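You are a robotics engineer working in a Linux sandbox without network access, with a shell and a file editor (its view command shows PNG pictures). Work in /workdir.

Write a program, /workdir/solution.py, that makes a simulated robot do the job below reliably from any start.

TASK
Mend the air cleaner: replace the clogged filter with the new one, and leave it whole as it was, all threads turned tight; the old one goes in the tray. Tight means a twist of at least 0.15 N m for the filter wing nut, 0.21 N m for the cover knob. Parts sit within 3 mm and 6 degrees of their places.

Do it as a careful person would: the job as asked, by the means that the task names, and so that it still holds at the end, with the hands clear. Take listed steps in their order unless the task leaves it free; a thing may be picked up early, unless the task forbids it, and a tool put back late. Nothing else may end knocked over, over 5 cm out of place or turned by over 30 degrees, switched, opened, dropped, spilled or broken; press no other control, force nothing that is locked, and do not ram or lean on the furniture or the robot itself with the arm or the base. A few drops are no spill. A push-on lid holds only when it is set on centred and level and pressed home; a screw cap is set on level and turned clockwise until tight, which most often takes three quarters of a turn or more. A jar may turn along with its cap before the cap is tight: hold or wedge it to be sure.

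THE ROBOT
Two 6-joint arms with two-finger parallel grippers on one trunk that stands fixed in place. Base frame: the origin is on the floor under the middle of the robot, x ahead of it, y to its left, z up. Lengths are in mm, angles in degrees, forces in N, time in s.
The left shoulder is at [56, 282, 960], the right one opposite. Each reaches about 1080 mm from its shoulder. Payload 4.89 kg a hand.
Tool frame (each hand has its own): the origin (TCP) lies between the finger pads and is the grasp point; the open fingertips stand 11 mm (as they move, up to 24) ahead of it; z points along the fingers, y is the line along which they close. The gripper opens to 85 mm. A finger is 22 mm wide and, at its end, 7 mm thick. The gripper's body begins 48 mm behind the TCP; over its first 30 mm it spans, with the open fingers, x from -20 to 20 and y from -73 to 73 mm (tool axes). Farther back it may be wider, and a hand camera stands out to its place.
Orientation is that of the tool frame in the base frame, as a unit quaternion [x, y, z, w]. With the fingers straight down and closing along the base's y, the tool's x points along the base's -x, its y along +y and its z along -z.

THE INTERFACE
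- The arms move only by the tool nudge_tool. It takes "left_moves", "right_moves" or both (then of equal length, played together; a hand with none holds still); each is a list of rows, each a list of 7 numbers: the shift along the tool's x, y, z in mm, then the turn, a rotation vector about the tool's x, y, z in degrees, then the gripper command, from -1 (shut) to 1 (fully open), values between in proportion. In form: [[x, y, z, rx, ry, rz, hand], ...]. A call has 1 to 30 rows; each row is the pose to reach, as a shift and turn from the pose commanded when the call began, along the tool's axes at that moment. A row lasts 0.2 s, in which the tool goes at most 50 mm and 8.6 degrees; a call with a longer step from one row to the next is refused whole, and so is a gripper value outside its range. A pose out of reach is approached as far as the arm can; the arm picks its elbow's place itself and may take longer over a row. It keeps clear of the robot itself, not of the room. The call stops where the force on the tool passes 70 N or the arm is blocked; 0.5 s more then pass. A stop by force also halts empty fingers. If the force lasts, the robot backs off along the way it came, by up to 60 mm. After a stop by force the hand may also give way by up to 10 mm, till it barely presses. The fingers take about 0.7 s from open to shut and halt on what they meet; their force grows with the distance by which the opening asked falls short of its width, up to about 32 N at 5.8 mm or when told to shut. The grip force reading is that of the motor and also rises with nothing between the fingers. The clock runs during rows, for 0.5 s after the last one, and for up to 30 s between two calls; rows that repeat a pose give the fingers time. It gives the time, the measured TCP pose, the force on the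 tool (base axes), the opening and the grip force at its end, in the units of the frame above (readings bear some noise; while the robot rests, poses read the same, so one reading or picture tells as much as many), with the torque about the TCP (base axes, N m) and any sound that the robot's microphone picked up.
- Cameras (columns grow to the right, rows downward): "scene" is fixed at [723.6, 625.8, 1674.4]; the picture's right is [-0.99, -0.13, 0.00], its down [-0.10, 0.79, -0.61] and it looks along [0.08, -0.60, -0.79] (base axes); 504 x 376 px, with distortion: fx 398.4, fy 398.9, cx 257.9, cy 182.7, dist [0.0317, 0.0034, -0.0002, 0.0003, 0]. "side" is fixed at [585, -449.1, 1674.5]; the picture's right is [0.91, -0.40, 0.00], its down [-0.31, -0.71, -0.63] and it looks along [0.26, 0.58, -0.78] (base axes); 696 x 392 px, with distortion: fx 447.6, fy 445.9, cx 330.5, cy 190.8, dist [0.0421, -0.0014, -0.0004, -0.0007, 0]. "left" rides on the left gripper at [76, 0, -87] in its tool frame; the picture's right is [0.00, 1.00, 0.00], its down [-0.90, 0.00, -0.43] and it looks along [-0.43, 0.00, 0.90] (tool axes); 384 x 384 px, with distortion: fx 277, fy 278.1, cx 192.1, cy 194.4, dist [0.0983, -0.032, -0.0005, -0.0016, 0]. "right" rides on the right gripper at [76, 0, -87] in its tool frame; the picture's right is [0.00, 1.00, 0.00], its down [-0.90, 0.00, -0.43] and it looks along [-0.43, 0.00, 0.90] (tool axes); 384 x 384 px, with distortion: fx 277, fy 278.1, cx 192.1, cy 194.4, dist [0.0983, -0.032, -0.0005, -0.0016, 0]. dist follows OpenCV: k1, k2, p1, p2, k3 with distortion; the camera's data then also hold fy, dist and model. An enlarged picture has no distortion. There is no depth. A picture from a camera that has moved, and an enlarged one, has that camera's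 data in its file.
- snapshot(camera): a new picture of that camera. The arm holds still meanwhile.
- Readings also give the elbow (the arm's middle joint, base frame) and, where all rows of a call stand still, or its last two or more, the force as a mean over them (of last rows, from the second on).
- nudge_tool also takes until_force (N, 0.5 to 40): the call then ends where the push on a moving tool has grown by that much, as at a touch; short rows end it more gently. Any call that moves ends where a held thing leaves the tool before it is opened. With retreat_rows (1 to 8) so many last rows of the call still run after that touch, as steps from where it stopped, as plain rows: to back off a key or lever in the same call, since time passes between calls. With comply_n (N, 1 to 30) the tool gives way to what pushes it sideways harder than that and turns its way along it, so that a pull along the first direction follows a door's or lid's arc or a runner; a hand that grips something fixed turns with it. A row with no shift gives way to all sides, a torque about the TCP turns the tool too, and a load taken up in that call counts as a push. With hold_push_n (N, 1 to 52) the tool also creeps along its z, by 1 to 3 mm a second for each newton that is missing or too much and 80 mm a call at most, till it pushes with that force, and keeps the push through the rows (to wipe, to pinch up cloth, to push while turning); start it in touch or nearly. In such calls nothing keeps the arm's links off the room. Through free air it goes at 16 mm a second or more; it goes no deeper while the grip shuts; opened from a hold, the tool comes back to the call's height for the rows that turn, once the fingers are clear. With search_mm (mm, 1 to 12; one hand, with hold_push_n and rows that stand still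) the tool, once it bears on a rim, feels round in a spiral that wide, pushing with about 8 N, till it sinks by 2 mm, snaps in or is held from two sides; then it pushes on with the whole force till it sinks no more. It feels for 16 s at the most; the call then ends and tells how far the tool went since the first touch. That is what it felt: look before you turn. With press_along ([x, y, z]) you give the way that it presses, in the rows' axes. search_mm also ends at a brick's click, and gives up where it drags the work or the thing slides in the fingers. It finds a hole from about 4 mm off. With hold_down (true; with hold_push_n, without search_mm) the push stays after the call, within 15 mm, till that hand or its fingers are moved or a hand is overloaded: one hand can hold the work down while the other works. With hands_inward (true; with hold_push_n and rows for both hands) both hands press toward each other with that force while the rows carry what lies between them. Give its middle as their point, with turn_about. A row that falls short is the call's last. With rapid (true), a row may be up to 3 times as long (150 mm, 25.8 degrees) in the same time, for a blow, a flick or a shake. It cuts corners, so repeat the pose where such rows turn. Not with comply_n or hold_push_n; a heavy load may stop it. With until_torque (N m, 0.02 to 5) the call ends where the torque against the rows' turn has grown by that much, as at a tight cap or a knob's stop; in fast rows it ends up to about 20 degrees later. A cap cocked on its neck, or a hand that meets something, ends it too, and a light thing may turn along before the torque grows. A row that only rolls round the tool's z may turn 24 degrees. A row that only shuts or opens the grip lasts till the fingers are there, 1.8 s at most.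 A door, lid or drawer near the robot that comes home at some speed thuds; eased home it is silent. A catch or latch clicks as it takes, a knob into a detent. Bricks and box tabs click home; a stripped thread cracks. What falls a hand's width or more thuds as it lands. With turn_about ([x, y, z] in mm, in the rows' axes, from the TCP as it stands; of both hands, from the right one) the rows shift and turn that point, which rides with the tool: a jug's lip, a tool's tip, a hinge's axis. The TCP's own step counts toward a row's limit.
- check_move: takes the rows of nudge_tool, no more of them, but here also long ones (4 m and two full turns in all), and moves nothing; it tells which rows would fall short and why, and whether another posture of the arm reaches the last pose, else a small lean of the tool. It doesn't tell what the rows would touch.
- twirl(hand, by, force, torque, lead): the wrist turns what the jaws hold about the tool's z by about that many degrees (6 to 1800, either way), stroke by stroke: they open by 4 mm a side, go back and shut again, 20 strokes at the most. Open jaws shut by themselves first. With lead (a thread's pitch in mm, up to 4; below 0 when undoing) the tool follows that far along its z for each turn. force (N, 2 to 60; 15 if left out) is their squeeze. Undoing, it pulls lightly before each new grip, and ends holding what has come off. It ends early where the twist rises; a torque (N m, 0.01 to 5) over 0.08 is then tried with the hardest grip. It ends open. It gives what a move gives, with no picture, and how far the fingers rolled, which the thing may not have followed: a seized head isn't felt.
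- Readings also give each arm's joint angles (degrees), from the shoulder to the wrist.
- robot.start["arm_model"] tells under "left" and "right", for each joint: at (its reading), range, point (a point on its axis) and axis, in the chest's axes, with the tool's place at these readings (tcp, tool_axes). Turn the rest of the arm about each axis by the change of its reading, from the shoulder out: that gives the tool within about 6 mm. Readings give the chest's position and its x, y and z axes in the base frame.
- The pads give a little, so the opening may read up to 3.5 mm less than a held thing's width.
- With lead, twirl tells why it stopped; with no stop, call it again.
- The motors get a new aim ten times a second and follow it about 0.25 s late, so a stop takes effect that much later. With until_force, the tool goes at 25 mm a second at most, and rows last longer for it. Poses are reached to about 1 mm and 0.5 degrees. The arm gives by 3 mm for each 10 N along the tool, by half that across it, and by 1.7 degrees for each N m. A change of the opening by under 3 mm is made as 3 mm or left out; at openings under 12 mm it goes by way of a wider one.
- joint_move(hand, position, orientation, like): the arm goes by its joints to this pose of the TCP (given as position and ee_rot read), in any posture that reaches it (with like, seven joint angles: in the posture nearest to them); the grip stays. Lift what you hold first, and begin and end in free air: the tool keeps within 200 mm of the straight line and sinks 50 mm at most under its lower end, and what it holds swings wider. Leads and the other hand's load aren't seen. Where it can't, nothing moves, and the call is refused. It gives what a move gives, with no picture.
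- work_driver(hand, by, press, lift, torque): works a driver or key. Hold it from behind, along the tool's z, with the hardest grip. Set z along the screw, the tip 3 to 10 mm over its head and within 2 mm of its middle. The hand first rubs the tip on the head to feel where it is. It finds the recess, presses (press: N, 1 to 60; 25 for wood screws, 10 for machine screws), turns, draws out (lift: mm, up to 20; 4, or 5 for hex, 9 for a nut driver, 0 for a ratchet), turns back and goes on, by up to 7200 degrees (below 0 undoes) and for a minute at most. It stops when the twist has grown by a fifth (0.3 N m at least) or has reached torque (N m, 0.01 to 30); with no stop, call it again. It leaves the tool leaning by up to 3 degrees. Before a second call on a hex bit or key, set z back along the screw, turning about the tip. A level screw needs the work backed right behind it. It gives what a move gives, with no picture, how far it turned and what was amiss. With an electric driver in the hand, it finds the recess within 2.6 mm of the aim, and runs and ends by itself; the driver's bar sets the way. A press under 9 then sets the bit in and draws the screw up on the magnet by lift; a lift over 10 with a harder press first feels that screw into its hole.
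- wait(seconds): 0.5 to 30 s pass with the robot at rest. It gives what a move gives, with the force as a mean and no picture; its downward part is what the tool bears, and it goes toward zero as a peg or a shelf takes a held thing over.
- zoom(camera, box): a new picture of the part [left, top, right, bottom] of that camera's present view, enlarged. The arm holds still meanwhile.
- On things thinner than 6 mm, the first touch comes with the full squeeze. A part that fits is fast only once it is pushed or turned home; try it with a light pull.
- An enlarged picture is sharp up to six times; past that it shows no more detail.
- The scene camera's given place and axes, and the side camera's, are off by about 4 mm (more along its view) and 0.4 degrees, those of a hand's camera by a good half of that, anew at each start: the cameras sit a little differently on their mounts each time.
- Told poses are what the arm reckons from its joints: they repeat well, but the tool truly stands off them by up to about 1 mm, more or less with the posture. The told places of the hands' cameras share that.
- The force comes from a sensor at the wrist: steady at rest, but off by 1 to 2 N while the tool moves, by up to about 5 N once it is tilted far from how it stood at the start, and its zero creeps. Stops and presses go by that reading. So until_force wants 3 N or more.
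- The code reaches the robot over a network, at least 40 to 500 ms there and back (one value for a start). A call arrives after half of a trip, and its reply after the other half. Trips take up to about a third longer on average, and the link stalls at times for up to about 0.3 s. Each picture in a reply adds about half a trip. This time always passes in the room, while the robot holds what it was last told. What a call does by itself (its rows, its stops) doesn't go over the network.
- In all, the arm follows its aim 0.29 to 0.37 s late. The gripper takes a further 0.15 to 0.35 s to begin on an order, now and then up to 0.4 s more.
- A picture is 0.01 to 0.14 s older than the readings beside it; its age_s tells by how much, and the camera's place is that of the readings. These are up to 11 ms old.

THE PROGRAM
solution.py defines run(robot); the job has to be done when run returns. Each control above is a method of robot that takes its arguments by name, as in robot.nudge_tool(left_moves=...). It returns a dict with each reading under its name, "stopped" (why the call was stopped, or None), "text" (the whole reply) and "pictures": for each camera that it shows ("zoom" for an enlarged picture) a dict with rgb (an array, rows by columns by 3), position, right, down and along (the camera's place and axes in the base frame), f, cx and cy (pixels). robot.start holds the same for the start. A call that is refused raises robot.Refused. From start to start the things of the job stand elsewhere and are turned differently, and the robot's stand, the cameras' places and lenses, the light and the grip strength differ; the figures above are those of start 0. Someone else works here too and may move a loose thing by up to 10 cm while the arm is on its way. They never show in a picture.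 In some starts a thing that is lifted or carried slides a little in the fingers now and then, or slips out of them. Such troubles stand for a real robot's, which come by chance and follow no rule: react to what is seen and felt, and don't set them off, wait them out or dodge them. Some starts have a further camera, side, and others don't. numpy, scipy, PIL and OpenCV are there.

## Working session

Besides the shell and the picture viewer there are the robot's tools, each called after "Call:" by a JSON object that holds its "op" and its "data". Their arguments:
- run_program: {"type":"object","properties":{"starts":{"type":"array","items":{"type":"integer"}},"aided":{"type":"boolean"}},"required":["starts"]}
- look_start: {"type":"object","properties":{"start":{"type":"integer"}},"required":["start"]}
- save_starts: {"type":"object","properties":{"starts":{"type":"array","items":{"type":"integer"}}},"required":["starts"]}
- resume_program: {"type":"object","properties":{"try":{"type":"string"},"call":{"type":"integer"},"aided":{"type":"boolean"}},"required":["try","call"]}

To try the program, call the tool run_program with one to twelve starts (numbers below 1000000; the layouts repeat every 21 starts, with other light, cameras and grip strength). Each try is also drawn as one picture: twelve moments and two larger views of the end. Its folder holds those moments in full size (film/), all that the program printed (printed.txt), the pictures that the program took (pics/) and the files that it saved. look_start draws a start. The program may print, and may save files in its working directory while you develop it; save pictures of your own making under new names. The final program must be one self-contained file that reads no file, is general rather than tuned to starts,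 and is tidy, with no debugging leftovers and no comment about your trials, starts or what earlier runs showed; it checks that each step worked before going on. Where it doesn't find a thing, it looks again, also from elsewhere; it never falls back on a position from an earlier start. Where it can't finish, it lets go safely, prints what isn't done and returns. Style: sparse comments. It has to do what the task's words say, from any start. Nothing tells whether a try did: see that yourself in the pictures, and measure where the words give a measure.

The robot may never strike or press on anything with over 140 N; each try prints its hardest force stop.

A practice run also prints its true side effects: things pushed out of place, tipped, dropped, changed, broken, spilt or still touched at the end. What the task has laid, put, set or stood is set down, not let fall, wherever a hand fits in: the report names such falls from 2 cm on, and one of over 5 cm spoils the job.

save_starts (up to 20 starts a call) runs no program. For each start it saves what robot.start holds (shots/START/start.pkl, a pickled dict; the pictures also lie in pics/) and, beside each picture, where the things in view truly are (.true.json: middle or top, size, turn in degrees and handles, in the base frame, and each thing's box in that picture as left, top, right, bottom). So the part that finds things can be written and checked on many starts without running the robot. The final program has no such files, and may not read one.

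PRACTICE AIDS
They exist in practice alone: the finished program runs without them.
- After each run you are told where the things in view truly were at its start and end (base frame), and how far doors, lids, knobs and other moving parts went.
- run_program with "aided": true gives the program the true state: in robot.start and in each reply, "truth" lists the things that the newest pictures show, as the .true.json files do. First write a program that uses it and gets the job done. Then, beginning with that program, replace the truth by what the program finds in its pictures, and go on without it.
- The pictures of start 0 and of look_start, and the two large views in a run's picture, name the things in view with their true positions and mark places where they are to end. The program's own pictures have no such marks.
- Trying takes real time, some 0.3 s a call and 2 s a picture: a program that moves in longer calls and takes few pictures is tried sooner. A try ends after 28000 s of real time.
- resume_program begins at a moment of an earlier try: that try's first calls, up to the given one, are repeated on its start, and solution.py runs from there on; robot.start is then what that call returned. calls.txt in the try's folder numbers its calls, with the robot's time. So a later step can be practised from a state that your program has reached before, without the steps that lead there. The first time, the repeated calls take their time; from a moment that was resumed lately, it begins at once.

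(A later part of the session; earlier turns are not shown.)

```bash
cd /workdir && cat src/40_job.py
```

```text
class Workshop:
    """What is known of the bench, and the looking and travelling that every step needs."""

    def __init__(self, robot):
        self.robot = robot
        self.arms = [Arm(robot, 'left'), Arm(robot, 'right')]
        self.fixed = [Camera(robot, name) for name in ('scene', 'side') if name in robot.start['pictures']]
        self.knob = Part('knob', KNOB, 194, width=32, opening=52, bite=2.5, thread=6, sweep=135)
        self.cover = Part('cover', COVER, 112, width=58, opening=82, bite=51)
        self.nut = Part('wing nut', NUT, 168, width=17, opening=50, bite=1.8, thread=6, sweep=90, yaws=range(0, 180, 12))
        self.old = Part('clogged filter', FILTER, 118, width=47, opening=72, bite=26)
        self.new = Part('new filter', FILTER, 118, width=47, opening=72, bite=26)
        self.tray = Tray('tray', TRAY, range(0, 90, 8))
        self.things = [self.knob, self.cover, self.nut, self.old, self.new, self.tray]
        self.stud, self.heading = np.array([800.0, 0.0, BENCH]), None
        self.cells = np.dstack(np.meshgrid(np.arange(400, 1100, 10), np.arange(-900, 900, 10), [0.0]))
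        self.bench_seen = np.zeros(self.cells.shape[:2], bool)

    @property
    def table(self):
        return self.stud[2]

    def obstacles(self, without=None):
        if self.heading is None:
            return np.array([(800, 0, 2000, 0, self.table + 230)])
        engine = ENGINE + [0, 0, 0, self.table, self.table]
        engine[:, :2] = engine[:, :2] @ turned(self.heading)[:2, :2].T + self.stud[:2]
        around = [thing for thing in self.things if thing.pose and not thing.lost and thing is not without]
        return np.vstack([engine] + [thing.cylinders() for thing in around])

    def route(self, arm, goal):
        """The shortest clear way that rises, crosses (round the engine's front, if need be) and sinks."""
        start, balls, cylinders = arm.stance, arm.balls(), self.obstacles(arm.held)
        tops = [[end] + [raised(end, z - end[2]) for z in np.arange(self.table + 70, self.table + 380, 15) if z > end[2]]
                for end in (start, goal)]
        ways = [[a, b] for a, b in itertools.product(*tops)]
        ways += [[a, np.r_[self.stud[0] - 160, (a[1] + b[1]) / 2, max(a[2], b[2]), (a + b)[3:] / 2], b] for a, b in ways]
        reaches = functools.cache(lambda stance: stance == tuple(start) or arm.reaches(np.array(stance)))
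        for way in sorted(ways, key=lambda w: np.linalg.norm(np.diff([start, *w, goal], axis=0)[:, :3], axis=1).sum()):
            if clearance(way, balls, cylinders) > 8 and all(reaches(tuple(stance)) for stance in way):
                if clearance([s for a, b in zip(way, way[1:]) for s in between(a, b, 15)], balls, cylinders) > 8:
                    return way + [goal]
        raise Mishap('there is no clear way for the arm')

    def travel(self, arm, goal, alone=True):
        goal = np.array(goal, float)
        for other in self.arms:
            if alone and other is not arm and apart(other.stance, other.home) > 20:
                self.travel(other, other.home, alone=False)
        arm.sync()
        if apart(arm.stance, goal) < 4 and np.abs(goal - arm.stance)[3:].max() < 4:
            way = [goal]
        else:
            way = self.route(arm, goal)
        for stance in way:
            if np.abs(stance - arm.stance).max() > 0.2 and arm.move(stance):
                raise Mishap('the arm was stopped on its way')

    def note_bench(self, view):
        points = (self.cells + UP * self.table).reshape(-1, 3)
        green = view.shows(points) & (view.tones_at(points)[:, 1] > 0.17)
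        self.bench_seen |= green.reshape(self.bench_seen.shape)

    def inspect(self, camera, thing, pose, radius=16, doubt=0.1):
        """Best pose and quality of the thing in an enlarged picture of that place; doubt is that of its height."""
        shape, middle = thing.shape, pose(thing.shape.middle)
        view = camera.zoom(middle, shape.radius + radius / 2)
        seeds = [seed for _, seed in search(view, shape, thing.rests(pose.t[2]), middle, radius, 4)]
        fits = [fit([view], shape, seed, [5, 5, doubt, 0.1, 0.1, 10]) for seed in [pose] + seeds]
        return max(fits, key=lambda result: result[1])

    def confirm(self, camera, thing, radius=16):
        """Look closely where the thing should be, and correct its pose."""
        pose, quality = self.inspect(camera, thing, thing.pose, radius)
        if quality < (0.3 if apart(pose.t, thing.pose.t) < 3 else SURE):
            thing.lost = True
            raise Mishap(f"the {thing.name} isn't where it was")
        thing.pose = pose

    def viewpoints(self, centre):
        """Yields cameras that see the surroundings of centre, bringing a hand's camera about as needed."""
        idle = [arm for arm in self.arms if apart(arm.stance, arm.home) > 20]
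        yield from [arm.camera for arm in idle]
        yield from self.fixed
        for dx, dy, yaw in ((-70, 0, 0), (-170, 0, 0), (-90, 150, -35), (-90, -150, 35), (-120, 320, 0), (-120, -320, 0)):
            for arm in sorted(self.arms, key=lambda a: (not a.held, apart(a.home, centre + [0, dy, 0]))):
                stances = [np.r_[centre[:2] + [dx - back, dy], self.table + 300, yaw, 0] for back in (0, 50, 100)]
                stance = next(filter(arm.reaches, stances), None)
                if stance is not None:
                    self.travel(arm, stance)
                    if not arm.held:
                        arm.jaws(85)
                    yield arm.camera
                    break

    def find(self, thing, heights=(0,), doubt=0.1):
        centre, radius = (thing.middle, 350) if thing.pose else (self.stud, 700)
        twins = [other for other in self.things if other.shape is thing.shape and other is not thing and other.pose]
        for camera in self.viewpoints(centre):
            view = camera.snapshot()
            self.note_bench(view)
            rests = [rest for height in heights for rest in thing.rests(self.table + height)]
            seeds = [seed for score, seed in search(view, thing.shape, rests, centre, radius, 5) if score > 0.3]
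            for seed in [seed for seed in seeds if all(apart(seed.t, twin.pose.t) > 25 for twin in twins)][:3]:
                pose, quality = self.inspect(camera, thing, seed, 0.4 * thing.shape.radius, doubt)
                if quality > SURE:
                    thing.pose, thing.lost, thing.on_stud = pose, False, False
                    return
        raise Unfinished(f"the {thing.name} can't be found")

    def free_spot(self, arms, near, part):
        """A place on the table, as roomy as can be, that all these arms reach."""
        seen = cv2.morphologyEx(self.bench_seen.astype(np.uint8), cv2.MORPH_CLOSE, np.ones((3, 3)))
        edge = 10 * cv2.distanceTransform(np.pad(seen, 1), cv2.DIST_L2, 5)[1:-1, 1:-1]
        beside = (edge > 45) & (self.cells[..., 0] > self.stud[0] - 135)
        spots, cylinders = self.cells[beside] + UP * self.table, self.obstacles(part)
        gaps = (apart(spots[:, None], cylinders) - cylinders[:, 2]).min(1)
        room = np.min([edge[beside] / 75, gaps / 110, apart(spots, self.stud) / 200, np.ones(len(spots))], axis=0)
        for i in np.argsort(apart(spots, near) - 800 * room)[::2]:
            stances = [np.r_[spots[i] + UP * z, 0, 0] for z in (200, 20)]
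            if gaps[i] > 55 and all(arm.reaches(stance) for stance in stances for arm in arms):
                return spots[i]
        raise Unfinished(f'there is no free place for the {part.name}')
```

```bash
cd /workdir && cat src/50_steps.py; cat debug_tail.py
```

```text
class Repair(Workshop):
    def survey(self):
        """Find the cleaner, the new filter and the tray, and choose the arm that works on the stud."""
        for arm in self.arms:
            self.travel(arm, [640, 170 * arm.sign, self.table + 410, 0, 0], alone=False)
        cleaner = Thing('air cleaner', CLEANER)
        self.find(cleaner, heights=self.cover.seat + np.array([0, -40, 40]), doubt=15)
        self.stud = cleaner.pose.t - UP * self.cover.seat
        views = [camera.snapshot() for camera in [arm.camera for arm in self.arms] + self.fixed[:1]]
        cowl = ring(92, 165) + [155, 0, 0]
        redness = np.zeros(120)
        for view in views:
            self.note_bench(view)
            points = np.vstack([Pose(turned(3 * k), self.stud)(cowl) for k in range(120)])
            redness += (view.shows(points) * np.clip(-view.tones_at(points)[:, 1], 0, 0.6)).reshape(120, -1).sum(1)
        self.heading = 3 * redness.argmax()
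        self.seat_parts()
        self.find(self.new)
        self.find(self.tray)
        self.arm = min(self.arms, key=lambda arm: apart(arm.home, self.stud))

    def seat_parts(self):
        for part in (self.knob, self.cover, self.nut, self.old):
            part.pose, part.lost, part.on_stud = Pose(np.eye(3), self.stud + UP * part.seat), False, True

    def over_stud(self, height, yaw=0):
        return np.r_[self.stud + UP * height, yaw, 0]

    def measure_stud(self):
        """Look at the knob from all round and feel its top; that also calibrates the hand's camera."""
        arm, knob, views = self.arm, self.knob, []
        top = knob.seat + knob.height
        for offset, height, yaw in ((-70, 110, 0), (0, 50, 120), (0, 50, 0), (0, 50, -120)):
            self.travel(arm, self.over_stud(top + height, yaw) + [offset, 0, 0, 0, 0])
            knob.pose, quality = self.inspect(arm.camera, knob, knob.pose, 16, 8 if offset else 0.1)
            if quality < SURE:
                raise Mishap("the knob doesn't show clearly")
            views.append(arm.camera.latest)
            if offset:
                self.stud = knob.pose.t - UP * knob.seat
        doubts = [5, 5, 0.1, 0.01, 0.01, 0.01, 1.5, 1.5, 4, 0.2, 0.2, 0.2, 0.8]
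        rough = np.mean([fit([view], KNOB, knob.pose, doubts[:6])[0].t for view in views[1:]], axis=0)
        self.stud[:2] = rough[:2]
        arm.jaws(0)
        arm.move(self.over_stud(top + 45, -120))
        if not arm.move(self.over_stud(top, -120), step=3, until_force=4):
            raise Mishap("the knob can't be felt")
        self.stud[2] = arm.stance[2] - fingertip(0) + 0.4 - top
        arm.move(self.over_stud(top + 45, -120))
        pose, quality = fit(views, KNOB, Pose(np.eye(3), self.stud + UP * knob.seat), doubts)
        if quality < 0.55:
            raise Mishap("the looks at the knob don't agree")
        self.stud[:2], arm.camera.lens = pose.t[:2], views[0].lens
        self.seat_parts()
        for thing in (self.new, self.tray):
            thing.pose = thing.pose.shifted(UP * (self.table - thing.pose.t[2]))
        return True

    def spot_on_stud(self, part):
        """Look whether the part is on the stud, and how high."""
        arm = self.arm
        self.travel(arm, self.over_stud(STUD_TOP + 50))
        arm.jaws(max(arm.opening, part.opening))
        seat = Pose(part.pose.R if part.on_stud else np.eye(3), self.stud + UP * part.seat)
        pose, quality = self.inspect(arm.camera, part, seat, 12, 4)
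        ray = pose(UP * part.height) - arm.camera.latest.position
        pose = pose.shifted(ray * (ray[:2] @ (self.stud - pose.t)[:2]) / (ray[:2] @ ray[:2]))
        part.on_stud = quality > 0.35 and apart(pose.t, self.stud) < 2.5 and -4 < pose.t[2] - seat.t[2] < 15
        if part.on_stud:
            part.pose = pose
        part.lost = not part.on_stud
        return part.on_stud

    def relocate(self, part):
        self.robot.wait(seconds=1.5)
        if not (apart(part.middle, self.stud) < 40 and part.middle[2] > self.table + 110 and self.spot_on_stud(part)):
            self.find(part)

    def grasps(self, part):
        """Stances and openings that take the part where it stands, the plain ones first."""
        yaws = np.arange(-135, 136, 15)
        if part.shape is NUT:
            yaws = part.pose.yaw + np.add.outer([-360, -180, 0, 180, 360], [0, -15, 15]).ravel()
        for lean, yaw, opening in itertools.product((0, 15, 30, 45), yaws, (part.opening, part.width + 14)):
            slant = np.sin(np.radians(lean))
            for higher in (0, 7) if part.height > 30 else (0,):
                tips = part.pose.t + turned(yaw) @ [10 * slant, 0, part.bite + higher + 11 * slant]
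                askew = abs((yaw - part.pose.yaw + 90) % 180 - 90) if part.shape is NUT else 0
                cost = 4 * (lean > 0) + lean / 10 + abs(yaw) / 100 + askew / 5 + higher / 4 + (opening < part.opening)
                if abs(yaw) < 140:
                    yield cost, backed(np.r_[tips, yaw, lean], fingertip(part.width)), opening

    def plan_grasp(self, part, arms):
        """The best arm, grasp, opening and gate from which the hand goes in along its fingers."""
        cylinders, options = self.obstacles(part), []
        for cost, grasp, opening in self.grasps(part):
            gate = backed(grasp, part.height - part.bite + 18 + 1.5 * abs(grasp[4]))
            way = [grasp] + between(grasp, gate, 15) + [raised(gate, z) for z in (30, 60, 100, 150)]
            gap = clearance(way, hand_balls(opening), cylinders)
            if gap > -2:
                options += [(cost - min(gap, 12) + 8 * i, arm, grasp, opening, gate) for i, arm in enumerate(arms)]
        for _, arm, grasp, opening, gate in sorted(options, key=lambda option: option[0]):
            if arm.reaches(grasp) and arm.reaches(raised(gate, 60)):
                return arm, grasp, opening, gate
        raise Unfinished(f"the {part.name} can't be reached")

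    def pick(self, part, arms):
        """Take a loose part from the table; gives the arm that holds it."""
        for _ in range(3):
            arm, _, opening, gate = self.plan_grasp(part, arms)
            self.travel(arm, gate)
            arm.jaws(opening)
            self.confirm(arm.camera, part)
            chosen, grasp, opening, new_gate = self.plan_grasp(part, arms)
            if chosen is arm and np.abs(new_gate - gate).max() < 20:
                break
        else:
            raise Mishap(f"the {part.name} doesn't stay in one place")
        arm.jaws(opening)
        arm.settle(new_gate)
        try:
            seen = part.pose
            if arm.move(grasp, until_force=5):
                part.lost = True
                raise Mishap(f'the hand met something beside the {part.name}')
            self.confirm(arm.camera, part, 8)
            part.pose = seen
            arm.jaws(0)
            arm.take(part)
        finally:
            arm.move(new_gate, step=15)
        return arm

    def set_down(self, arm, spot):
        """Stand the held part with its foot on that spot, and look at it."""
        part = arm.held
        lean = arm.stance[4] if abs(arm.stance[4]) > 2 else 0
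        stances = [np.array([0, 0, 0, yaw, lean], float) for yaw in (0, 45, -45, 90, -90, 135, -135)]
        stances = [np.r_[spot - tool_pose(s)(arm.hold.t), s[3:]] for s in stances]
        balls, cylinders = hand_balls(part.opening), self.obstacles(part)
        stances = [s for s in stances if arm.reaches(s) and arm.reaches(raised(s, 100))]
        if not stances:
            raise Mishap(f'the place for the {part.name} is out of reach')
        down = max(stances, key=lambda s: min(8, clearance([s, raised(s, 40)], balls, cylinders)))
        self.travel(arm, raised(down, 22))
        touched = arm.move(raised(down, -12), step=3, until_force=4)
        if not touched or arm.stance[2] > down[2] + 15:
            self.bench_seen[apart(self.cells, spot) < 30] = False
            arm.move(raised(arm.stance, 40))
            raise Mishap(f"the {part.name} can't be stood there")
        part.pose = part.pose.shifted(UP * (spot[2] - part.pose.t[2]))
        part.pose = Pose(turned(part.pose.yaw), part.pose.t)
        arm.release(part.opening)
        arm.move(backed(arm.stance, part.height - part.bite + 25), step=20)
        self.confirm(arm.camera, part)

    def take_hold(self, part, z, yaw):
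        """Shut the jaws round a part on the stud, with the tool at that height and yaw."""
        arm, goal = self.arm, np.r_[self.stud[:2], z, yaw, 0]
        arm.jaws(part.opening)
        arm.sync()
        if arm.move(goal, **({'until_force': 6} if arm.stance[2] > z + 8 else {})):
            part.lost = True
            raise Mishap(f'the hand met something beside the {part.name}')
        arm.settle(goal)
        arm.jaws(0)
        if abs(arm.read('gripper_width') - part.width) > 6:
            part.lost = True
            arm.jaws(part.opening)
            raise Mishap(f"the jaws didn't close on the {part.name}")

    def first_yaw(self, part, way):
        """Where a first stroke begins that turns the given way: for the nut, in line with its wings."""
        return way * ((way * part.pose.yaw + 130) % 180 - 130) if part.shape is NUT else -way * part.sweep

    def unscrew(self, part, z, yaw):
        arm = self.arm
        for _ in range(int(2 * part.thread * 180 / part.sweep)):
            z += (part.sweep - yaw) / 360
            arm.move(np.r_[self.stud[:2], z, part.sweep, 0])
            arm.move(raised(arm.stance, 3), step=1.5)
            if arm.pose.t[2] > z + 2:
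                return
            yaw = -part.sweep
            self.take_hold(part, z, yaw)
        raise Unfinished(f"the {part.name} doesn't come undone")

    def lift_off(self, part):
        arm = self.arm
        if part.shape is NUT and not self.spot_on_stud(part):
            raise Mishap("the wing nut doesn't show on the stud")
        z, yaw = part.pose.t[2] + part.grip, self.first_yaw(part, 1)
        self.travel(arm, self.over_stud(STUD_TOP + 45, yaw))
        self.take_hold(part, z, yaw)
        if part.thread:
            self.unscrew(part, z, yaw)
        part.pose = Pose(turned(arm.pose.yaw), arm.pose.t - UP * part.grip)
        arm.take(part)
        if arm.move(self.over_stud(STUD_TOP + 18 + part.grip, arm.stance[3]), until_force=15):
            arm.release(part.opening)
            part.lost = True
            raise Mishap(f'the {part.name} sticks on the stud')

    def check_hold(self, arm):
        """Look how the held part sits in the fingers; tells whether it is fit to go on the stud."""
        part, tool = arm.held, arm.pose
        view = arm.camera.zoom(part.middle, part.shape.radius + 6, part)
        seeds = [part.pose.shifted(slide * tool.R[:, 2]) for slide in (0, -3, 3, -6, 6, 9, 12)]
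        fits = [fit([view], part.shape, seed, [0.3, 0.2, 3, 0.2, 1.5, 10], tool.R) for seed in seeds]
        pose, quality = max(fits, key=lambda result: result[1])
        if quality > SURE:
            part.pose, arm.hold = pose, tool.inverse() @ pose
        return quality > SURE and pose.tilt < 4

    def mount(self, part):
        """Lower the held part over the stud as far as it slides, and let go; tells whether it went."""
        arm = self.arm

        def placing(height):
            stance = self.over_stud(height)
            hole = arm.hold(UP * (0 if part.thread else part.height))
            return np.r_[self.stud[:2] - (tool_pose(stance).R @ hole)[:2], stance[2] + arm.hold.t[2], 0, 0]

        self.travel(arm, placing(STUD_TOP + 20))
        if not self.check_hold(arm):
            return False
        rest = part.seat + part.thread
        arm.settle(placing(STUD_TOP + 8))
        arm.move(placing(rest - 4), step=4, until_force=4)
        if part.pose.t[2] > self.table + rest + 3:
            arm.play([arm.stance] * 2, hold_push_n=8, search_mm=4)
            arm.sync()
            self.check_hold(arm)
        if part.pose.t[2] > self.table + rest + 3:
            arm.move(np.r_[arm.stance[:2], placing(STUD_TOP + 20)[2:]], step=10)
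            return False
        arm.release(part.opening)
        part.on_stud = True
        return True

    def tighten(self, part):
        """Screw the part down till it bears the torque wanted."""
        arm, zero = self.arm, None
        z, yaw = part.pose.t[2] + part.grip, self.first_yaw(part, -1)
        zero = arm.read('moment')[2]
        for _ in range(int(2 * part.thread * 180 / part.sweep)):
            self.take_hold(part, z, yaw)
            z = max(z - (yaw + part.sweep) / 360, self.table + part.seat + part.grip)
            end, slack, strained = np.r_[self.stud[:2], z - 0.7, -part.sweep, 0], 3, 0
            while arm.stance[3] > end[3] + 1:
                if slack >= 3:
                    slack = 0 if arm.move(end, until_torque=0.15) else slack
                    continue
                arm.move(np.r_[end[:3], max(arm.stance[3] - 6, end[3]), 0])
                twist = arm.read('moment')[2] - zero
                slack, strained = slack + 1 if twist < 0.1 else 0, strained + (twist > 0.7 * TIGHT)
                if twist > TIGHT or strained > 7:
                    arm.jaws(part.opening)
                    return
            yaw = part.sweep
        arm.jaws(part.opening)
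        raise Mishap(f"the {part.name} doesn't get tight")

    def holder(self, part):
        return next((arm for arm in self.arms if arm.held is part), None)

    def put_aside(self, part):
        if part.on_stud:
            self.lift_off(part)
        if self.arm.held:
            self.set_down(self.arm, self.free_spot([self.arm], self.stud + [-100, 240 * self.arm.sign, 0], part))
        return True

    def scrap(self, part):
        if self.tray.lost:
            self.find(self.tray)
        above = np.r_[self.tray.pose.t + UP * (part.grip + 115), 0, 0]
        arms = sorted(self.arms, key=lambda a: (not a.reaches(above), a is not self.arm))
        if part.on_stud:
            self.lift_off(part)
        elif not self.holder(part):
            if self.tray.holds(part):
                return True
            self.pick(part, arms)
        arm = self.holder(part)
        if arm is not arms[0]:
            self.set_down(arm, self.free_spot(self.arms, self.stud, part))
            return False
        self.travel(arm, above - [45, 0, 0, 0, 0])
        self.confirm(arm.camera, self.tray, 30)
        self.set_down(arm, self.tray.pose.t + UP * 4)
        self.confirm(arm.camera, self.tray, 30)
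        return False

    def install(self, part):
        if not part.on_stud:
            arm = self.holder(part) or self.pick(part, sorted(self.arms, key=lambda a: a is not self.arm))
            if arm is not self.arm or abs(arm.stance[4]) > 2 or not self.mount(part):
                self.set_down(arm, self.free_spot({arm, self.arm}, part.pose.t, part))
                return False
        if part.thread:
            self.tighten(part)
        if not self.spot_on_stud(part):
            raise Mishap(f"the {part.name} doesn't show on the stud")
        if part.pose.t[2] > self.table + part.seat + 2.5:
            print(f"The {part.name} doesn't sit home.")
            self.put_aside(part)
            return False
        return True

    def persist(self, step, part):
        """Repeat a step till it says that it is done; a part that went astray is looked for first."""
        for _ in range(12):
            try:
                if part.lost:
                    self.relocate(part)
                if step(part):
                    return
            except Mishap as mishap:
                print(f'{mishap}; trying again.')
        raise Unfinished(f'too many tries with the {part.name}')

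    def work(self):
        self.survey()
        self.persist(lambda knob: self.measure_stud(), self.knob)
        for part in (self.knob, self.cover, self.nut):
            self.persist(self.put_aside, part)
        self.persist(self.scrap, self.old)
        for part in (self.new, self.nut, self.cover, self.knob):
            self.persist(self.install, part)

    def withdraw(self):
        for arm in self.arms:
            if arm.held:
                self.set_down(arm, self.free_spot([arm], arm.stance, arm.held))
            self.travel(arm, arm.home, alone=False)


def run(robot):
    repair = Repair(robot)
    try:
        repair.work()
        print('The air cleaner is whole again, with the new filter; the clogged one is in the tray.')
    except (Mishap, Unfinished, robot.Refused) as trouble:
        print(f'Not finished: {trouble}.')
    repair.withdraw()


# ---------------------------------------------------------------- development only
import pickle, time, traceback
np.set_printoptions(suppress=True, precision=1, linewidth=170)
_LOG, _OUT, _NOW = [], [], [0.0, {}]
_TN = {'knob': 'cover knob', 'cover': 'air cleaner cover', 'wing nut': 'filter wing nut', 'air cleaner': 'air cleaner cover'}
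def _say(*a): _OUT.append(f'{_NOW[0]:6.1f} ' + ' '.join(str(x) for x in a))
_print = print
def print(*a): _say('PRINT', *a); _print(round(_NOW[0]), *a)
def _truth(thing):
    t = _NOW[1].get(_TN.get(thing.name, thing.name))
    return '' if not t else f"true {t.get('centre')} yaw {t.get('yaw')} tilt {t.get('tilt')}"
def _wrap(cls, name, after=None):
    f = getattr(cls, name)
    def g(self, *a, **k):
        d = ' '.join(getattr(x, 'name', None) or getattr(x, 'side', None) or str(np.round(x, 1) if isinstance(x, (np.ndarray, float)) else '') for x in a)
        if not after: _say('>', name, d)
        r = f(self, *a, **k)
        if after: after(self, r, *a, **k)
        return r
    setattr(cls, name, g)
def _inspected(self, r, camera, thing, pose, *a, **k):
    _LOG.append(dict(tag='inspect', name=thing.name, pic=camera.latest.picture, lens=camera.lens, screens=camera.latest.screens, seed=tuple(pose), pose=tuple(r[0]), q=r[1], time=_NOW[0], truth=dict(_NOW[1]), args=a))
    _say(f'  inspect#{len(_LOG)-1}', camera.name, thing.name, r[0](thing.shape.middle), 'yaw', round(r[0].yaw), 'tilt', round(r[0].tilt), 'moved', r[0].t - pose.t, 'q', round(r[1], 2), _truth(thing))
def _held(self, r, arm):
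    c = arm.camera
    _LOG.append(dict(tag='hold', name=arm.held.name, pic=c.latest.picture, lens=c.lens, screens=c.latest.screens, pose=tuple(arm.held.pose), q=float(r), time=_NOW[0], truth=dict(_NOW[1])))
    _say(f'  hold#{len(_LOG)-1}', r, arm.hold.t, 'tilt', round(arm.held.pose.tilt, 1), arm.held.middle, _truth(arm.held))
def _snapped(self, r):
    _LOG.append(dict(tag='snap', name=self.name, pic=r.picture, lens=self.lens, screens=r.screens, time=_NOW[0], truth=dict(_NOW[1])))
    _say(f'  snap#{len(_LOG)-1}', self.name)
def _played(self, r, stances, **k):
    _say('    play', self.side[0], len(stances), stances[-1], 'at', self.pose.t, round(self.pose.yaw), 'w', self.read('gripper_width'), 'Fz', self.read('force')[2], 'Mz', self.read('moment')[2], k or '', (self.reading['stopped'] or '')[:150] if r else '')
    if 'search_mm' in k: _say('      ', self.reading['text'][:400]); _print(round(_NOW[0]), 'searched', self.held.name)
for _n in ('find', 'free_spot'): _wrap(Workshop, _n)
for _n in ('measure_stud', 'spot_on_stud', 'pick', 'set_down', 'lift_off', 'mount', 'tighten', 'withdraw', 'relocate'): _wrap(Repair, _n)
_wrap(Workshop, 'inspect', _inspected); _wrap(Repair, 'check_hold', _held); _wrap(Camera, 'snapshot', _snapped); _wrap(Arm, 'play', _played)
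_wrap(Repair, 'measure_stud', lambda s, r: _say('STUD', s.stud, s.heading, np.round(s.arm.camera.lens, 2).tolist()))
_wrap(Repair, 'tighten', lambda s, r, p: _say('TIGHT', p.name))
class _Robot:
    def __init__(s, r): s._r, s.start, s.Refused = r, r.start, r.Refused
    def __getattr__(s, n):
        def call(**k):
            out = getattr(s._r, n)(**k)
            _NOW[0] = out.get('time', _NOW[0])
            if out.get('truth'): _NOW[1] = {t['name']: t for t in out['truth']}
            return out
        return call
_run = run
def run(robot):
    try: _run(_Robot(robot))
    except Exception: _print(traceback.format_exc()[-900:])
    finally:
        _print('cpu', round(time.process_time()))
        pickle.dump(_LOG, open('log.pkl', 'wb')); open('trace.txt', 'w').write('\n'.join(_OUT) + '\n')
```

```bash
cd /workdir && ls runs | tail -20; ls runs/017_start1; grep -n '' runs/017_start1/trace.txt | sed -n '1,140p' | cut -c1-230
```

```text
014_start5
014_start6
014_start7
014_start8
015_start21
015_start22
015_start23
015_start26
015_start27
015_start28
015_start29
015_start31
015_start32
015_start37
015_start39
015_start5
016_start2
017_start0
017_start1
017_start2
calls.txt
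film
film.png
log.pkl
pics
printed.txt
solution.py
trace.txt
1:   2.3     play l 3 [ 640.  170. 1150.    0.    0.] at [ 640.2  170.7 1149.8] 0 w 85.1 Fz 0.8 Mz 0.0  
2:   4.0     play r 5 [ 640. -170. 1150.    0.    0.] at [ 639.9 -169.9 1150.4] 0 w 85.1 Fz 0.0 Mz 0.0  
3:   4.0 > find air cleaner
4:   4.0   snap#0 left
5:   4.0   inspect#1 left air cleaner [817.8 151.9 901.6] yaw -5 tilt 0 moved [-0.2  0.1 -0.4] q 0.67 true [820.0, 150.0, 893.0] yaw -90.0 tilt 0
6:   4.0   snap#2 left
7:   4.0   snap#3 right
8:   4.0   snap#4 scene
9:   4.0 > find new filter
10:   4.0   snap#5 left
11:   4.0   inspect#6 left new filter [815.4  74.7 764.5] yaw -1 tilt 0 moved [ 1.9  0.  -0. ] q 0.76 true [818.0, 73.0, 765.0] yaw 129.0 tilt 0
12:   4.0 > find tray
13:   4.0   snap#7 left
14:   4.0   inspect#8 left tray [1157.7  197.6  752.1] yaw 79 tilt 0 moved [23.5 -8.8 -0. ] q 0.13 
15:   4.0   inspect#9 left tray [1193.1  -20.1  752.1] yaw 87 tilt 0 moved [14.4 -0.9 -0. ] q 0.24 
16:   4.0   inspect#10 left tray [973.8  85.4 752.1] yaw 61 tilt 0 moved [0.8 0.2 0. ] q 0.25 
17:   4.0   snap#11 right
18:   4.0   inspect#12 right tray [ 860.1 -161.7  752.2] yaw 0 tilt 0 moved [1.9 0.2 0.1] q 0.56 
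19:   4.0 > measure_stud 
20:  15.1     play r 8 [ 450. -420. 1150.    0.    0.] at [ 449.8 -420.3 1149.1] 0 w 85.1 Fz 0.2 Mz 0.01  
21:  17.5     play l 4 [ 747.8  151.9 1061.6    0.     0. ] at [ 747.2  151.2 1061.8] 0 w 85.1 Fz 0.6 Mz 0.0  
22:  17.5   inspect#13 left knob [817.4 151.7 942.5] yaw 0 tilt 0 moved [-0.4 -0.2 -0. ] q 0.86 true [820.0, 150.0, 943.0] yaw -90.0 tilt 0
23:  21.7     play l 15 [ 817.4  151.7 1001.5  120.     0. ] at [ 817.1  152.  1001.4] 120 w 85.1 Fz 0.3 Mz 0.03  
24:  21.7   inspect#14 left knob [819.  149.  942.5] yaw -2 tilt 0 moved [ 1.5 -2.7 -0. ] q 0.87 true [820.0, 150.0, 943.0] yaw -90.0 tilt 0
25:  24.1     play l 6 [ 817.4  151.7 1001.5   -0.     0. ] at [ 817.5  151.5 1001.8] 0 w 85.1 Fz 0.2 Mz -0.01  
26:  24.1   inspect#15 left knob [817.6 151.6 942.5] yaw -2 tilt 0 moved [-1.4  2.7 -0. ] q 0.83 true [820.0, 150.0, 943.0] yaw -90.0 tilt 0
27:  26.4     play l 6 [ 817.4  151.7 1001.5 -120.    -0. ] at [ 817.7  151.6 1001.3] -120 w 85.1 Fz 0.1 Mz 0.0  
28:  26.4   inspect#16 left knob [820.4 151.7 942.5] yaw 4 tilt 0 moved [ 2.8  0.1 -0. ] q 0.87 true [820.0, 150.0, 943.0] yaw -90.0 tilt 0
29:  29.6     play l 1 [ 817.4  151.7 1001.5 -120.    -0. ] at [ 817.7  151.5 1001.5] -120 w 0.0 Fz 0.2 Mz 0.0  
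30:  30.6     play l 1 [ 819.2  151.2  996.5 -120.     0. ] at [819.8 151.  996.5] -120 w 0.0 Fz 0.5 Mz 0.01  
31:  33.2     play l 15 [ 819.2  151.2  951.5 -120.     0. ] at [819.5 151.1 975.4] -120 w 0.0 Fz 1.9 Mz 0.01 {'until_force': 4} stopped in row 10 (left hand): the force on the tool changed by as much as was asked; the commanded p
32:  34.2     play l 1 [ 819.2  151.2  996.4 -120.     0. ] at [819.1 151.3 995.7] -120 w 0.0 Fz 0.5 Mz -0.01  
33:  34.2 STUD [819.  150.8 739.4] 0 [-0.77, 1.12, 0.0, 0.05, 0.03, -0.01, 0.29]
34:  34.2 > lift_off knob
35:  35.5     play l 2 [ 819.   150.8  990.4 -135.     0. ] at [818.8 151.2 990.7] -135 w 0.0 Fz 1.2 Mz 0.0  
36:  37.3     play l 1 [ 819.   150.8  990.4 -135.     0. ] at [818.8 151.2 990.8] -135 w 52.1 Fz 0.8 Mz -0.01  
37:  39.3     play l 1 [ 819.   150.8  959.2 -135.     0. ] at [818.9 150.7 959.5] -135 w 52.1 Fz 0.5 Mz 0.01 {'until_force': 6} 
38:  40.3     play l 1 [ 819.   150.8  959.2 -135.     0. ] at [818.9 150.8 959.6] -135 w 52.1 Fz -0.3 Mz 0.01  
39:  41.3     play l 1 [ 819.   150.8  959.2 -135.     0. ] at [818.9 150.5 958.4] -135 w 52.1 Fz 0.5 Mz 0.01  
40:  42.3     play l 1 [ 819.   150.8  959.2 -135.     0. ] at [818.8 150.7 959.6] -135 w 52.1 Fz 0.4 Mz 0.0  
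41:  43.3     play l 1 [ 819.   150.8  959.2 -135.     0. ] at [819.8 150.5 958.7] -135 w 52.1 Fz 0.2 Mz 0.0  
42:  44.9     play l 1 [ 819.   150.8  959.2 -135.     0. ] at [819.9 150.4 958.8] -135 w 31.7 Fz 0.5 Mz 0.02  
43:  48.1     play l 12 [819.  150.8 959.9 135.    0. ] at [819.9 150.2 959.6] 135 w 31.7 Fz 0.7 Mz -0.03  
44:  49.2     play l 2 [819.  150.8 962.9 135.    0. ] at [819.8 150.2 959.6] 135 w 31.7 Fz -4.2 Mz -0.02  
45:  51.2     play l 1 [819.  150.8 962.9 135.    0. ] at [819.9 150.1 959.7] 135 w 52.5 Fz 0.4 Mz 0.0  
46:  54.4     play l 12 [ 819.   150.8  959.9 -135.     0. ] at [818.6 151.3 962.9] -135 w 52.5 Fz 0.7 Mz 0.01  
47:  55.4     play l 1 [ 819.   150.8  959.9 -135.     0. ] at [818.5 151.4 959.9] -135 w 52.5 Fz 0.8 Mz 0.01  
48:  56.4     play l 1 [ 819.   150.8  959.9 -135.     0. ] at [819.3 150.3 959.9] -135 w 52.5 Fz 0.6 Mz 0.0  
49:  57.4     play l 1 [ 819.   150.8  959.9 -135.     0. ] at [819.5 150.9 960. ] -135 w 52.5 Fz 0.5 Mz 0.0  
50:  58.4     play l 1 [ 819.   150.8  959.9 -135.     0. ] at [818.3 151.2 960.1] -135 w 52.5 Fz 1.0 Mz 0.02  
51:  60.0     play l 1 [ 819.   150.8  959.9 -135.     0. ] at [819.4 149.9 960.8] -135 w 31.7 Fz 0.4 Mz 0.02  
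52:  63.2     play l 12 [819.  150.8 960.7 135.    0. ] at [819.4 150.4 961.5] 134 w 31.7 Fz 0.4 Mz -0.03  
53:  64.3     play l 2 [819.  150.8 963.7 135.    0. ] at [819.4 150.4 961.5] 134 w 31.7 Fz -3.1 Mz -0.01  
54:  66.2     play l 1 [819.  150.8 963.7 135.    0. ] at [819.4 150.3 961.6] 134 w 52.5 Fz 0.4 Mz 0.0  
55:  69.3     play l 12 [ 819.   150.8  960.7 -135.     0. ] at [818.1 151.2 963.1] -135 w 52.5 Fz 0.2 Mz 0.0  
56:  70.3     play l 1 [ 819.   150.8  960.7 -135.     0. ] at [818.9 151.  961. ] -135 w 52.5 Fz 0.6 Mz 0.0  
57:  71.3     play l 1 [ 819.   150.8  960.7 -135.     0. ] at [818.8 151.  960.9] -135 w 52.5 Fz 0.7 Mz 0.01  
58:  73.0     play l 1 [ 818.8  151.   960.9 -134.7   -0. ] at [819.8 150.2 960.6] -135 w 31.7 Fz 0.1 Mz 0.0  
59:  76.2     play l 12 [819.  150.8 961.4 135.    0. ] at [819.8 150.2 961.3] 135 w 31.7 Fz 0.9 Mz -0.02  
60:  77.4     play l 2 [819.  150.8 964.4 135.    0. ] at [819.8 150.2 961.3] 135 w 31.7 Fz -5.0 Mz 0.04  
61:  79.2     play l 1 [819.  150.8 964.4 135.    0. ] at [819.8 150.2 961.3] 135 w 52.5 Fz 0.8 Mz 0.0  
62:  82.5     play l 12 [ 819.   150.8  961.4 -135.     0. ] at [818.3 151.3 964.1] -135 w 52.5 Fz -0.2 Mz 0.0  
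63:  83.5     play l 1 [ 819.   150.8  961.4 -135.     0. ] at [819.2 150.6 961.9] -135 w 52.5 Fz 0.8 Mz 0.01  
64:  84.5     play l 1 [ 819.   150.8  961.4 -135.     0. ] at [818.4 150.8 961.2] -135 w 52.5 Fz 0.9 Mz 0.0  
65:  85.5     play l 1 [ 819.   150.8  961.4 -135.     0. ] at [818.4 150.8 961.2] -135 w 52.5 Fz 0.0 Mz 0.02  
66:  86.4     play l 1 [ 819.   150.8  961.4 -135.     0. ] at [819.4 150.8 961. ] -135 w 52.5 Fz 0.1 Mz 0.01  
67:  88.0     play l 1 [ 819.   150.8  961.4 -135.     0. ] at [820.1 150.4 961.5] -135 w 31.7 Fz 0.7 Mz 0.01  
68:  91.2     play l 12 [819.  150.8 962.2 135.    0. ] at [820.2 149.8 962.2] 135 w 31.7 Fz 0.4 Mz -0.04  
69:  92.4     play l 2 [819.  150.8 965.2 135.    0. ] at [820.2 149.8 962.2] 135 w 31.7 Fz -3.4 Mz -0.02  
70:  94.4     play l 1 [819.  150.8 965.2 135.    0. ] at [820.3 149.8 962.2] 135 w 52.5 Fz 0.1 Mz -0.01  
71: 101.2     play l 30 [ 819.1  150.7  962.2 -103.2   -0. ] at [818.7 152.  965.9] -103 w 52.5 Fz 0.3 Mz 0.01  
72: 102.8     play l 4 [ 819.   150.8  962.2 -135.     0. ] at [818.5 152.  965.8] -135 w 52.5 Fz 0.2 Mz -0.01  
73: 103.7     play l 1 [ 819.   150.8  962.2 -135.     0. ] at [818.3 151.1 961.9] -135 w 52.5 Fz 0.1 Mz 0.0  
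74: 104.7     play l 1 [ 819.   150.8  962.2 -135.     0. ] at [819.4 150.8 962. ] -135 w 52.5 Fz 0.3 Mz 0.01  
75: 105.7     play l 1 [ 819.   150.8  962.2 -135.     0. ] at [819.4 150.9 961.9] -135 w 52.5 Fz 0.4 Mz -0.01  
76: 106.7     play l 1 [ 819.   150.8  962.2 -135.     0. ] at [818.6 150.8 963.1] -135 w 52.5 Fz 0.8 Mz 0.0  
77: 108.9     play l 1 [ 819.   150.8  962.2 -135.     0. ] at [819.4 149.7 963.3] -135 w 31.7 Fz 0.4 Mz 0.0  
78: 112.1     play l 12 [819.  150.8 962.9 135.    0. ] at [819.6 150.3 963.8] 135 w 31.7 Fz 0.3 Mz -0.03  
79: 113.3     play l 2 [819.  150.8 965.9 135.    0. ] at [819.5 150.3 963.8] 135 w 31.7 Fz -4.4 Mz -0.02  
80: 115.1     play l 1 [819.  150.8 965.9 135.    0. ] at [819.6 150.3 963.8] 135 w 52.5 Fz 0.4 Mz -0.01  
81: 118.3     play l 12 [ 819.   150.8  962.9 -135.     0. ] at [818.  150.6 966. ] -135 w 52.5 Fz 0.4 Mz 0.0  
82: 119.3     play l 1 [ 819.   150.8  962.9 -135.     0. ] at [819.1 150.6 962.8] -135 w 52.5 Fz 1.1 Mz 0.02  
83: 121.0     play l 1 [ 819.1  150.6  962.8 -135.    -0.1] at [819.9 150.1 962.7] -135 w 31.7 Fz 0.7 Mz 0.03  
84: 124.2     play l 12 [819.  150.8 963.7 135.    0. ] at [819.7 150.4 963.6] 135 w 31.7 Fz 0.4 Mz -0.03  
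85: 125.3     play l 2 [819.  150.8 966.7 135.    0. ] at [819.7 150.4 963.6] 135 w 31.7 Fz -5.2 Mz 0.03  
86: 127.3     play l 1 [819.  150.8 966.7 135.    0. ] at [819.7 150.4 963.6] 135 w 52.5 Fz 0.3 Mz -0.01  
87: 130.6     play l 12 [ 819.   150.8  963.7 -135.     0. ] at [818.1 151.4 967.4] -135 w 52.5 Fz 0.3 Mz 0.0  
88: 131.6     play l 1 [ 819.   150.8  963.7 -135.     0. ] at [819.3 151.3 963.2] -135 w 52.5 Fz 0.3 Mz 0.02  
89: 132.6     play l 1 [ 819.   150.8  963.7 -135.     0. ] at [818.3 150.6 963.1] -135 w 52.5 Fz -0.2 Mz 0.01  
90: 133.6     play l 1 [ 819.   150.8  963.7 -135.     0. ] at [819.2 150.6 964.1] -135 w 52.5 Fz 0.1 Mz 0.0  
91: 134.6     play l 1 [ 819.   150.8  963.7 -135.     0. ] at [819.2 150.7 964.1] -135 w 52.5 Fz -0.1 Mz 0.0  
92: 136.2     play l 1 [ 819.   150.8  963.7 -135.     0. ] at [819.8 150.4 964.2] -135 w 31.7 Fz 0.2 Mz 0.0  
93: 139.3     play l 12 [819.  150.8 964.4 135.    0. ] at [819.9 149.9 964.9] 135 w 31.7 Fz 0.2 Mz -0.01  
94: 140.5     play l 2 [819.  150.8 967.4 135.    0. ] at [819.9 149.9 964.9] 135 w 31.7 Fz -3.2 Mz -0.02  
95: 142.3     play l 1 [819.  150.8 967.4 135.    0. ] at [820.  149.8 964.9] 135 w 52.5 Fz 0.0 Mz 0.01  
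96: 149.1     play l 30 [ 819.1  150.7  964.5 -103.2    0. ] at [817.8 151.6 967.2] -103 w 52.5 Fz 0.0 Mz 0.0  
97: 150.7     play l 4 [ 819.   150.8  964.4 -135.     0. ] at [817.8 151.6 967.6] -135 w 52.5 Fz 0.3 Mz 0.0  
98: 151.7     play l 1 [ 819.   150.8  964.4 -135.     0. ] at [819.  151.5 963.6] -135 w 52.5 Fz 0.4 Mz 0.02  
99: 152.7     play l 1 [ 819.   150.8  964.4 -135.     0. ] at [818.6 150.4 964.7] -135 w 52.5 Fz 0.3 Mz 0.01  
100: 153.7     play l 1 [ 819.   150.8  964.4 -135.     0. ] at [819.7 151.  964.2] -135 w 52.5 Fz 0.9 Mz -0.01  
101: 154.6     play l 1 [ 819.   150.8  964.4 -135.     0. ] at [818.6 151.5 964.7] -135 w 52.5 Fz 0.3 Mz -0.01  
102: 156.2     play l 1 [ 819.   150.8  964.4 -135.     0. ] at [819.7 150.2 964.8] -135 w 31.7 Fz 0.0 Mz -0.01  
103: 159.4     play l 12 [819.  150.8 965.2 135.    0. ] at [819.6 150.3 965.7] 135 w 31.7 Fz -0.4 Mz -0.02  
104: 160.6     play l 2 [819.  150.8 968.2 135.    0. ] at [819.6 150.3 965.7] 135 w 31.7 Fz -5.8 Mz -0.03  
105: 162.6     play l 1 [819.  150.8 968.2 135.    0. ] at [819.7 150.2 965.7] 135 w 52.5 Fz -0.1 Mz 0.0  
106: 165.8     play l 12 [ 819.   150.8  965.2 -135.     0. ] at [817.7 151.2 967.9] -135 w 52.5 Fz 0.3 Mz 0.0  
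107: 166.8     play l 1 [ 819.   150.8  965.2 -135.     0. ] at [819.3 150.8 965.7] -135 w 52.5 Fz 0.0 Mz 0.0  
108: 167.8     play l 1 [ 819.   150.8  965.2 -135.     0. ] at [819.4 150.7 964.4] -135 w 52.5 Fz 0.2 Mz 0.02  
109: 168.7     play l 1 [ 819.   150.8  965.2 -135.     0. ] at [818.4 151.2 965.7] -135 w 52.5 Fz 0.3 Mz 0.01  
110: 169.7     play l 1 [ 819.   150.8  965.2 -135.     0. ] at [819.4 150.7 965.5] -135 w 52.5 Fz 0.3 Mz 0.0  
111: 171.3     play l 1 [ 819.   150.8  965.2 -135.     0. ] at [819.6 150.  965.8] -135 w 31.7 Fz 2.1 Mz 0.0  
112: 174.5     play l 12 [819.  150.8 965.9 135.    0. ] at [819.3 150.4 965.8] 135 w 31.7 Fz 0.3 Mz 0.01  
113: 175.7     play l 2 [819.  150.8 968.9 135.    0. ] at [819.5 150.3 968.3] 135 w 31.7 Fz 0.2 Mz -0.01  
114: 177.3     play l 1 [819.  150.8 989.2 135.    0. ] at [819.2 150.5 988.8] 135 w 31.7 Fz -0.1 Mz -0.01 {'until_force': 15} 
115: 177.3 > free_spot  [719.  390.8 739.4] knob
116: 177.3 > set_down left [720.  390.  739.4]
117: 178.4     play l 1 [ 819.2  150.5 1004.4  134.8    0.1] at [ 819.3  150.4 1004.3] 135 w 31.7 Fz -0.4 Mz 0.0  
118: 182.6     play l 17 [720.  390.  839.4   0.    0. ] at [719.6 390.2 839.5] 0 w 31.7 Fz 0.4 Mz 0.0  
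119: 183.8     play l 2 [720.  390.  787.2   0.    0. ] at [719.8 390.1 787.4] 0 w 31.7 Fz 0.8 Mz 0.02  
120: 186.5     play l 12 [720.  390.  753.2   0.    0. ] at [720.2 390.2 766.2] 0 w 31.7 Fz 1.4 Mz 0.01 {'until_force': 4} stopped in row 10 (left hand): the force on the tool changed by as much as was asked; the commanded pose no
121: 188.1     play l 1 [720.2 390.2 766.2   0.1   0.2] at [720.2 390.3 766.2] 0 w 52.5 Fz 0.4 Mz 0.01  
122: 189.5     play l 3 [720.  390.2 806.7   0.1   0.2] at [719.6 390.5 806.6] 0 w 52.5 Fz -0.9 Mz -0.02  
123: 189.5   inspect#17 left knob [718.9 391.  748.4] yaw 1 tilt 0 moved [-1.4  0.7 -0. ] q 0.75 true [720.0, 390.0, 749.0] yaw 45.0 tilt 0
124: 189.5 > lift_off cover
125: 190.9     play l 1 [719.6 390.5 824.4   0.1   0.1] at [719.4 390.6 824.1] 0 w 52.5 Fz -0.1 Mz 0.0  
126: 193.5     play l 8 [ 819.   150.8 1004.4    0.     0. ] at [ 819.3  150.3 1003.8] 0 w 52.5 Fz 0.1 Mz 0.0  
127: 194.5     play l 1 [819.  150.8 990.4   0.    0. ] at [819.2 150.3 990.2] 0 w 52.5 Fz 0.8 Mz 0.01  
128: 195.9     play l 1 [819.  150.8 990.4   0.    0. ] at [819.2 150.3 990.2] 0 w 82.5 Fz 0.8 Mz 0.02  
129: 199.4     play l 2 [819.  150.8 921.8   0.    0. ] at [818.8 150.6 921.9] 0 w 82.5 Fz 0.7 Mz 0.01 {'until_force': 6} 
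130: 201.6     play l 1 [818.8 150.6 921.9   0.1  -0.1] at [818.8 150.9 922.1] 0 w 58.1 Fz 2.8 Mz 0.01  
131: 206.9     play l 3 [ 819.   150.8 1033.8    0.1    0. ] at [ 818.8  151.  1033.7] 0 w 58.1 Fz -1.1 Mz -0.01 {'until_force': 15} 
132: 206.9 > free_spot  [719.  390.8 739.4] cover
133: 206.9 > set_down left [840.  430.  739.4]
134: 208.1     play l 1 [ 818.8  151.  1064.4    0.1   -0. ] at [ 818.7  151.3 1063.9] 0 w 58.1 Fz -0.2 Mz 0.0  
135: 211.0     play l 10 [840.  429.9 831.8  -0.    0. ] at [841.7 430.2 832.1] 0 w 58.1 Fz -0.1 Mz 0.0  
136: 213.2     play l 12 [840.  429.9 797.8   0.    0. ] at [841.5 430.  818. ] 0 w 58.1 Fz 0.5 Mz -0.01 {'until_force': 4} stopped in row 8 (left hand): the force on the tool changed by as much as was asked; the commanded pose no
137: 214.8     play l 1 [841.5 430.  818.   -0.3  -0.1] at [841.6 430.  818. ] 0 w 81.8 Fz 0.2 Mz 0.0  
138: 216.2     play l 3 [841.6 430.  874.   -0.3  -0.1] at [841.6 430.3 874.1] 0 w 81.8 Fz 0.1 Mz -0.01  
139: 216.2   inspect#18 left cover [841.5 430.4 780.3] yaw -3 tilt 0 moved [ 0.2 -0.1 -0.1] q 0.84 true [843.0, 430.0, 781.0] yaw -90.0 tilt 0
140: 216.2 > lift_off wing nut
```

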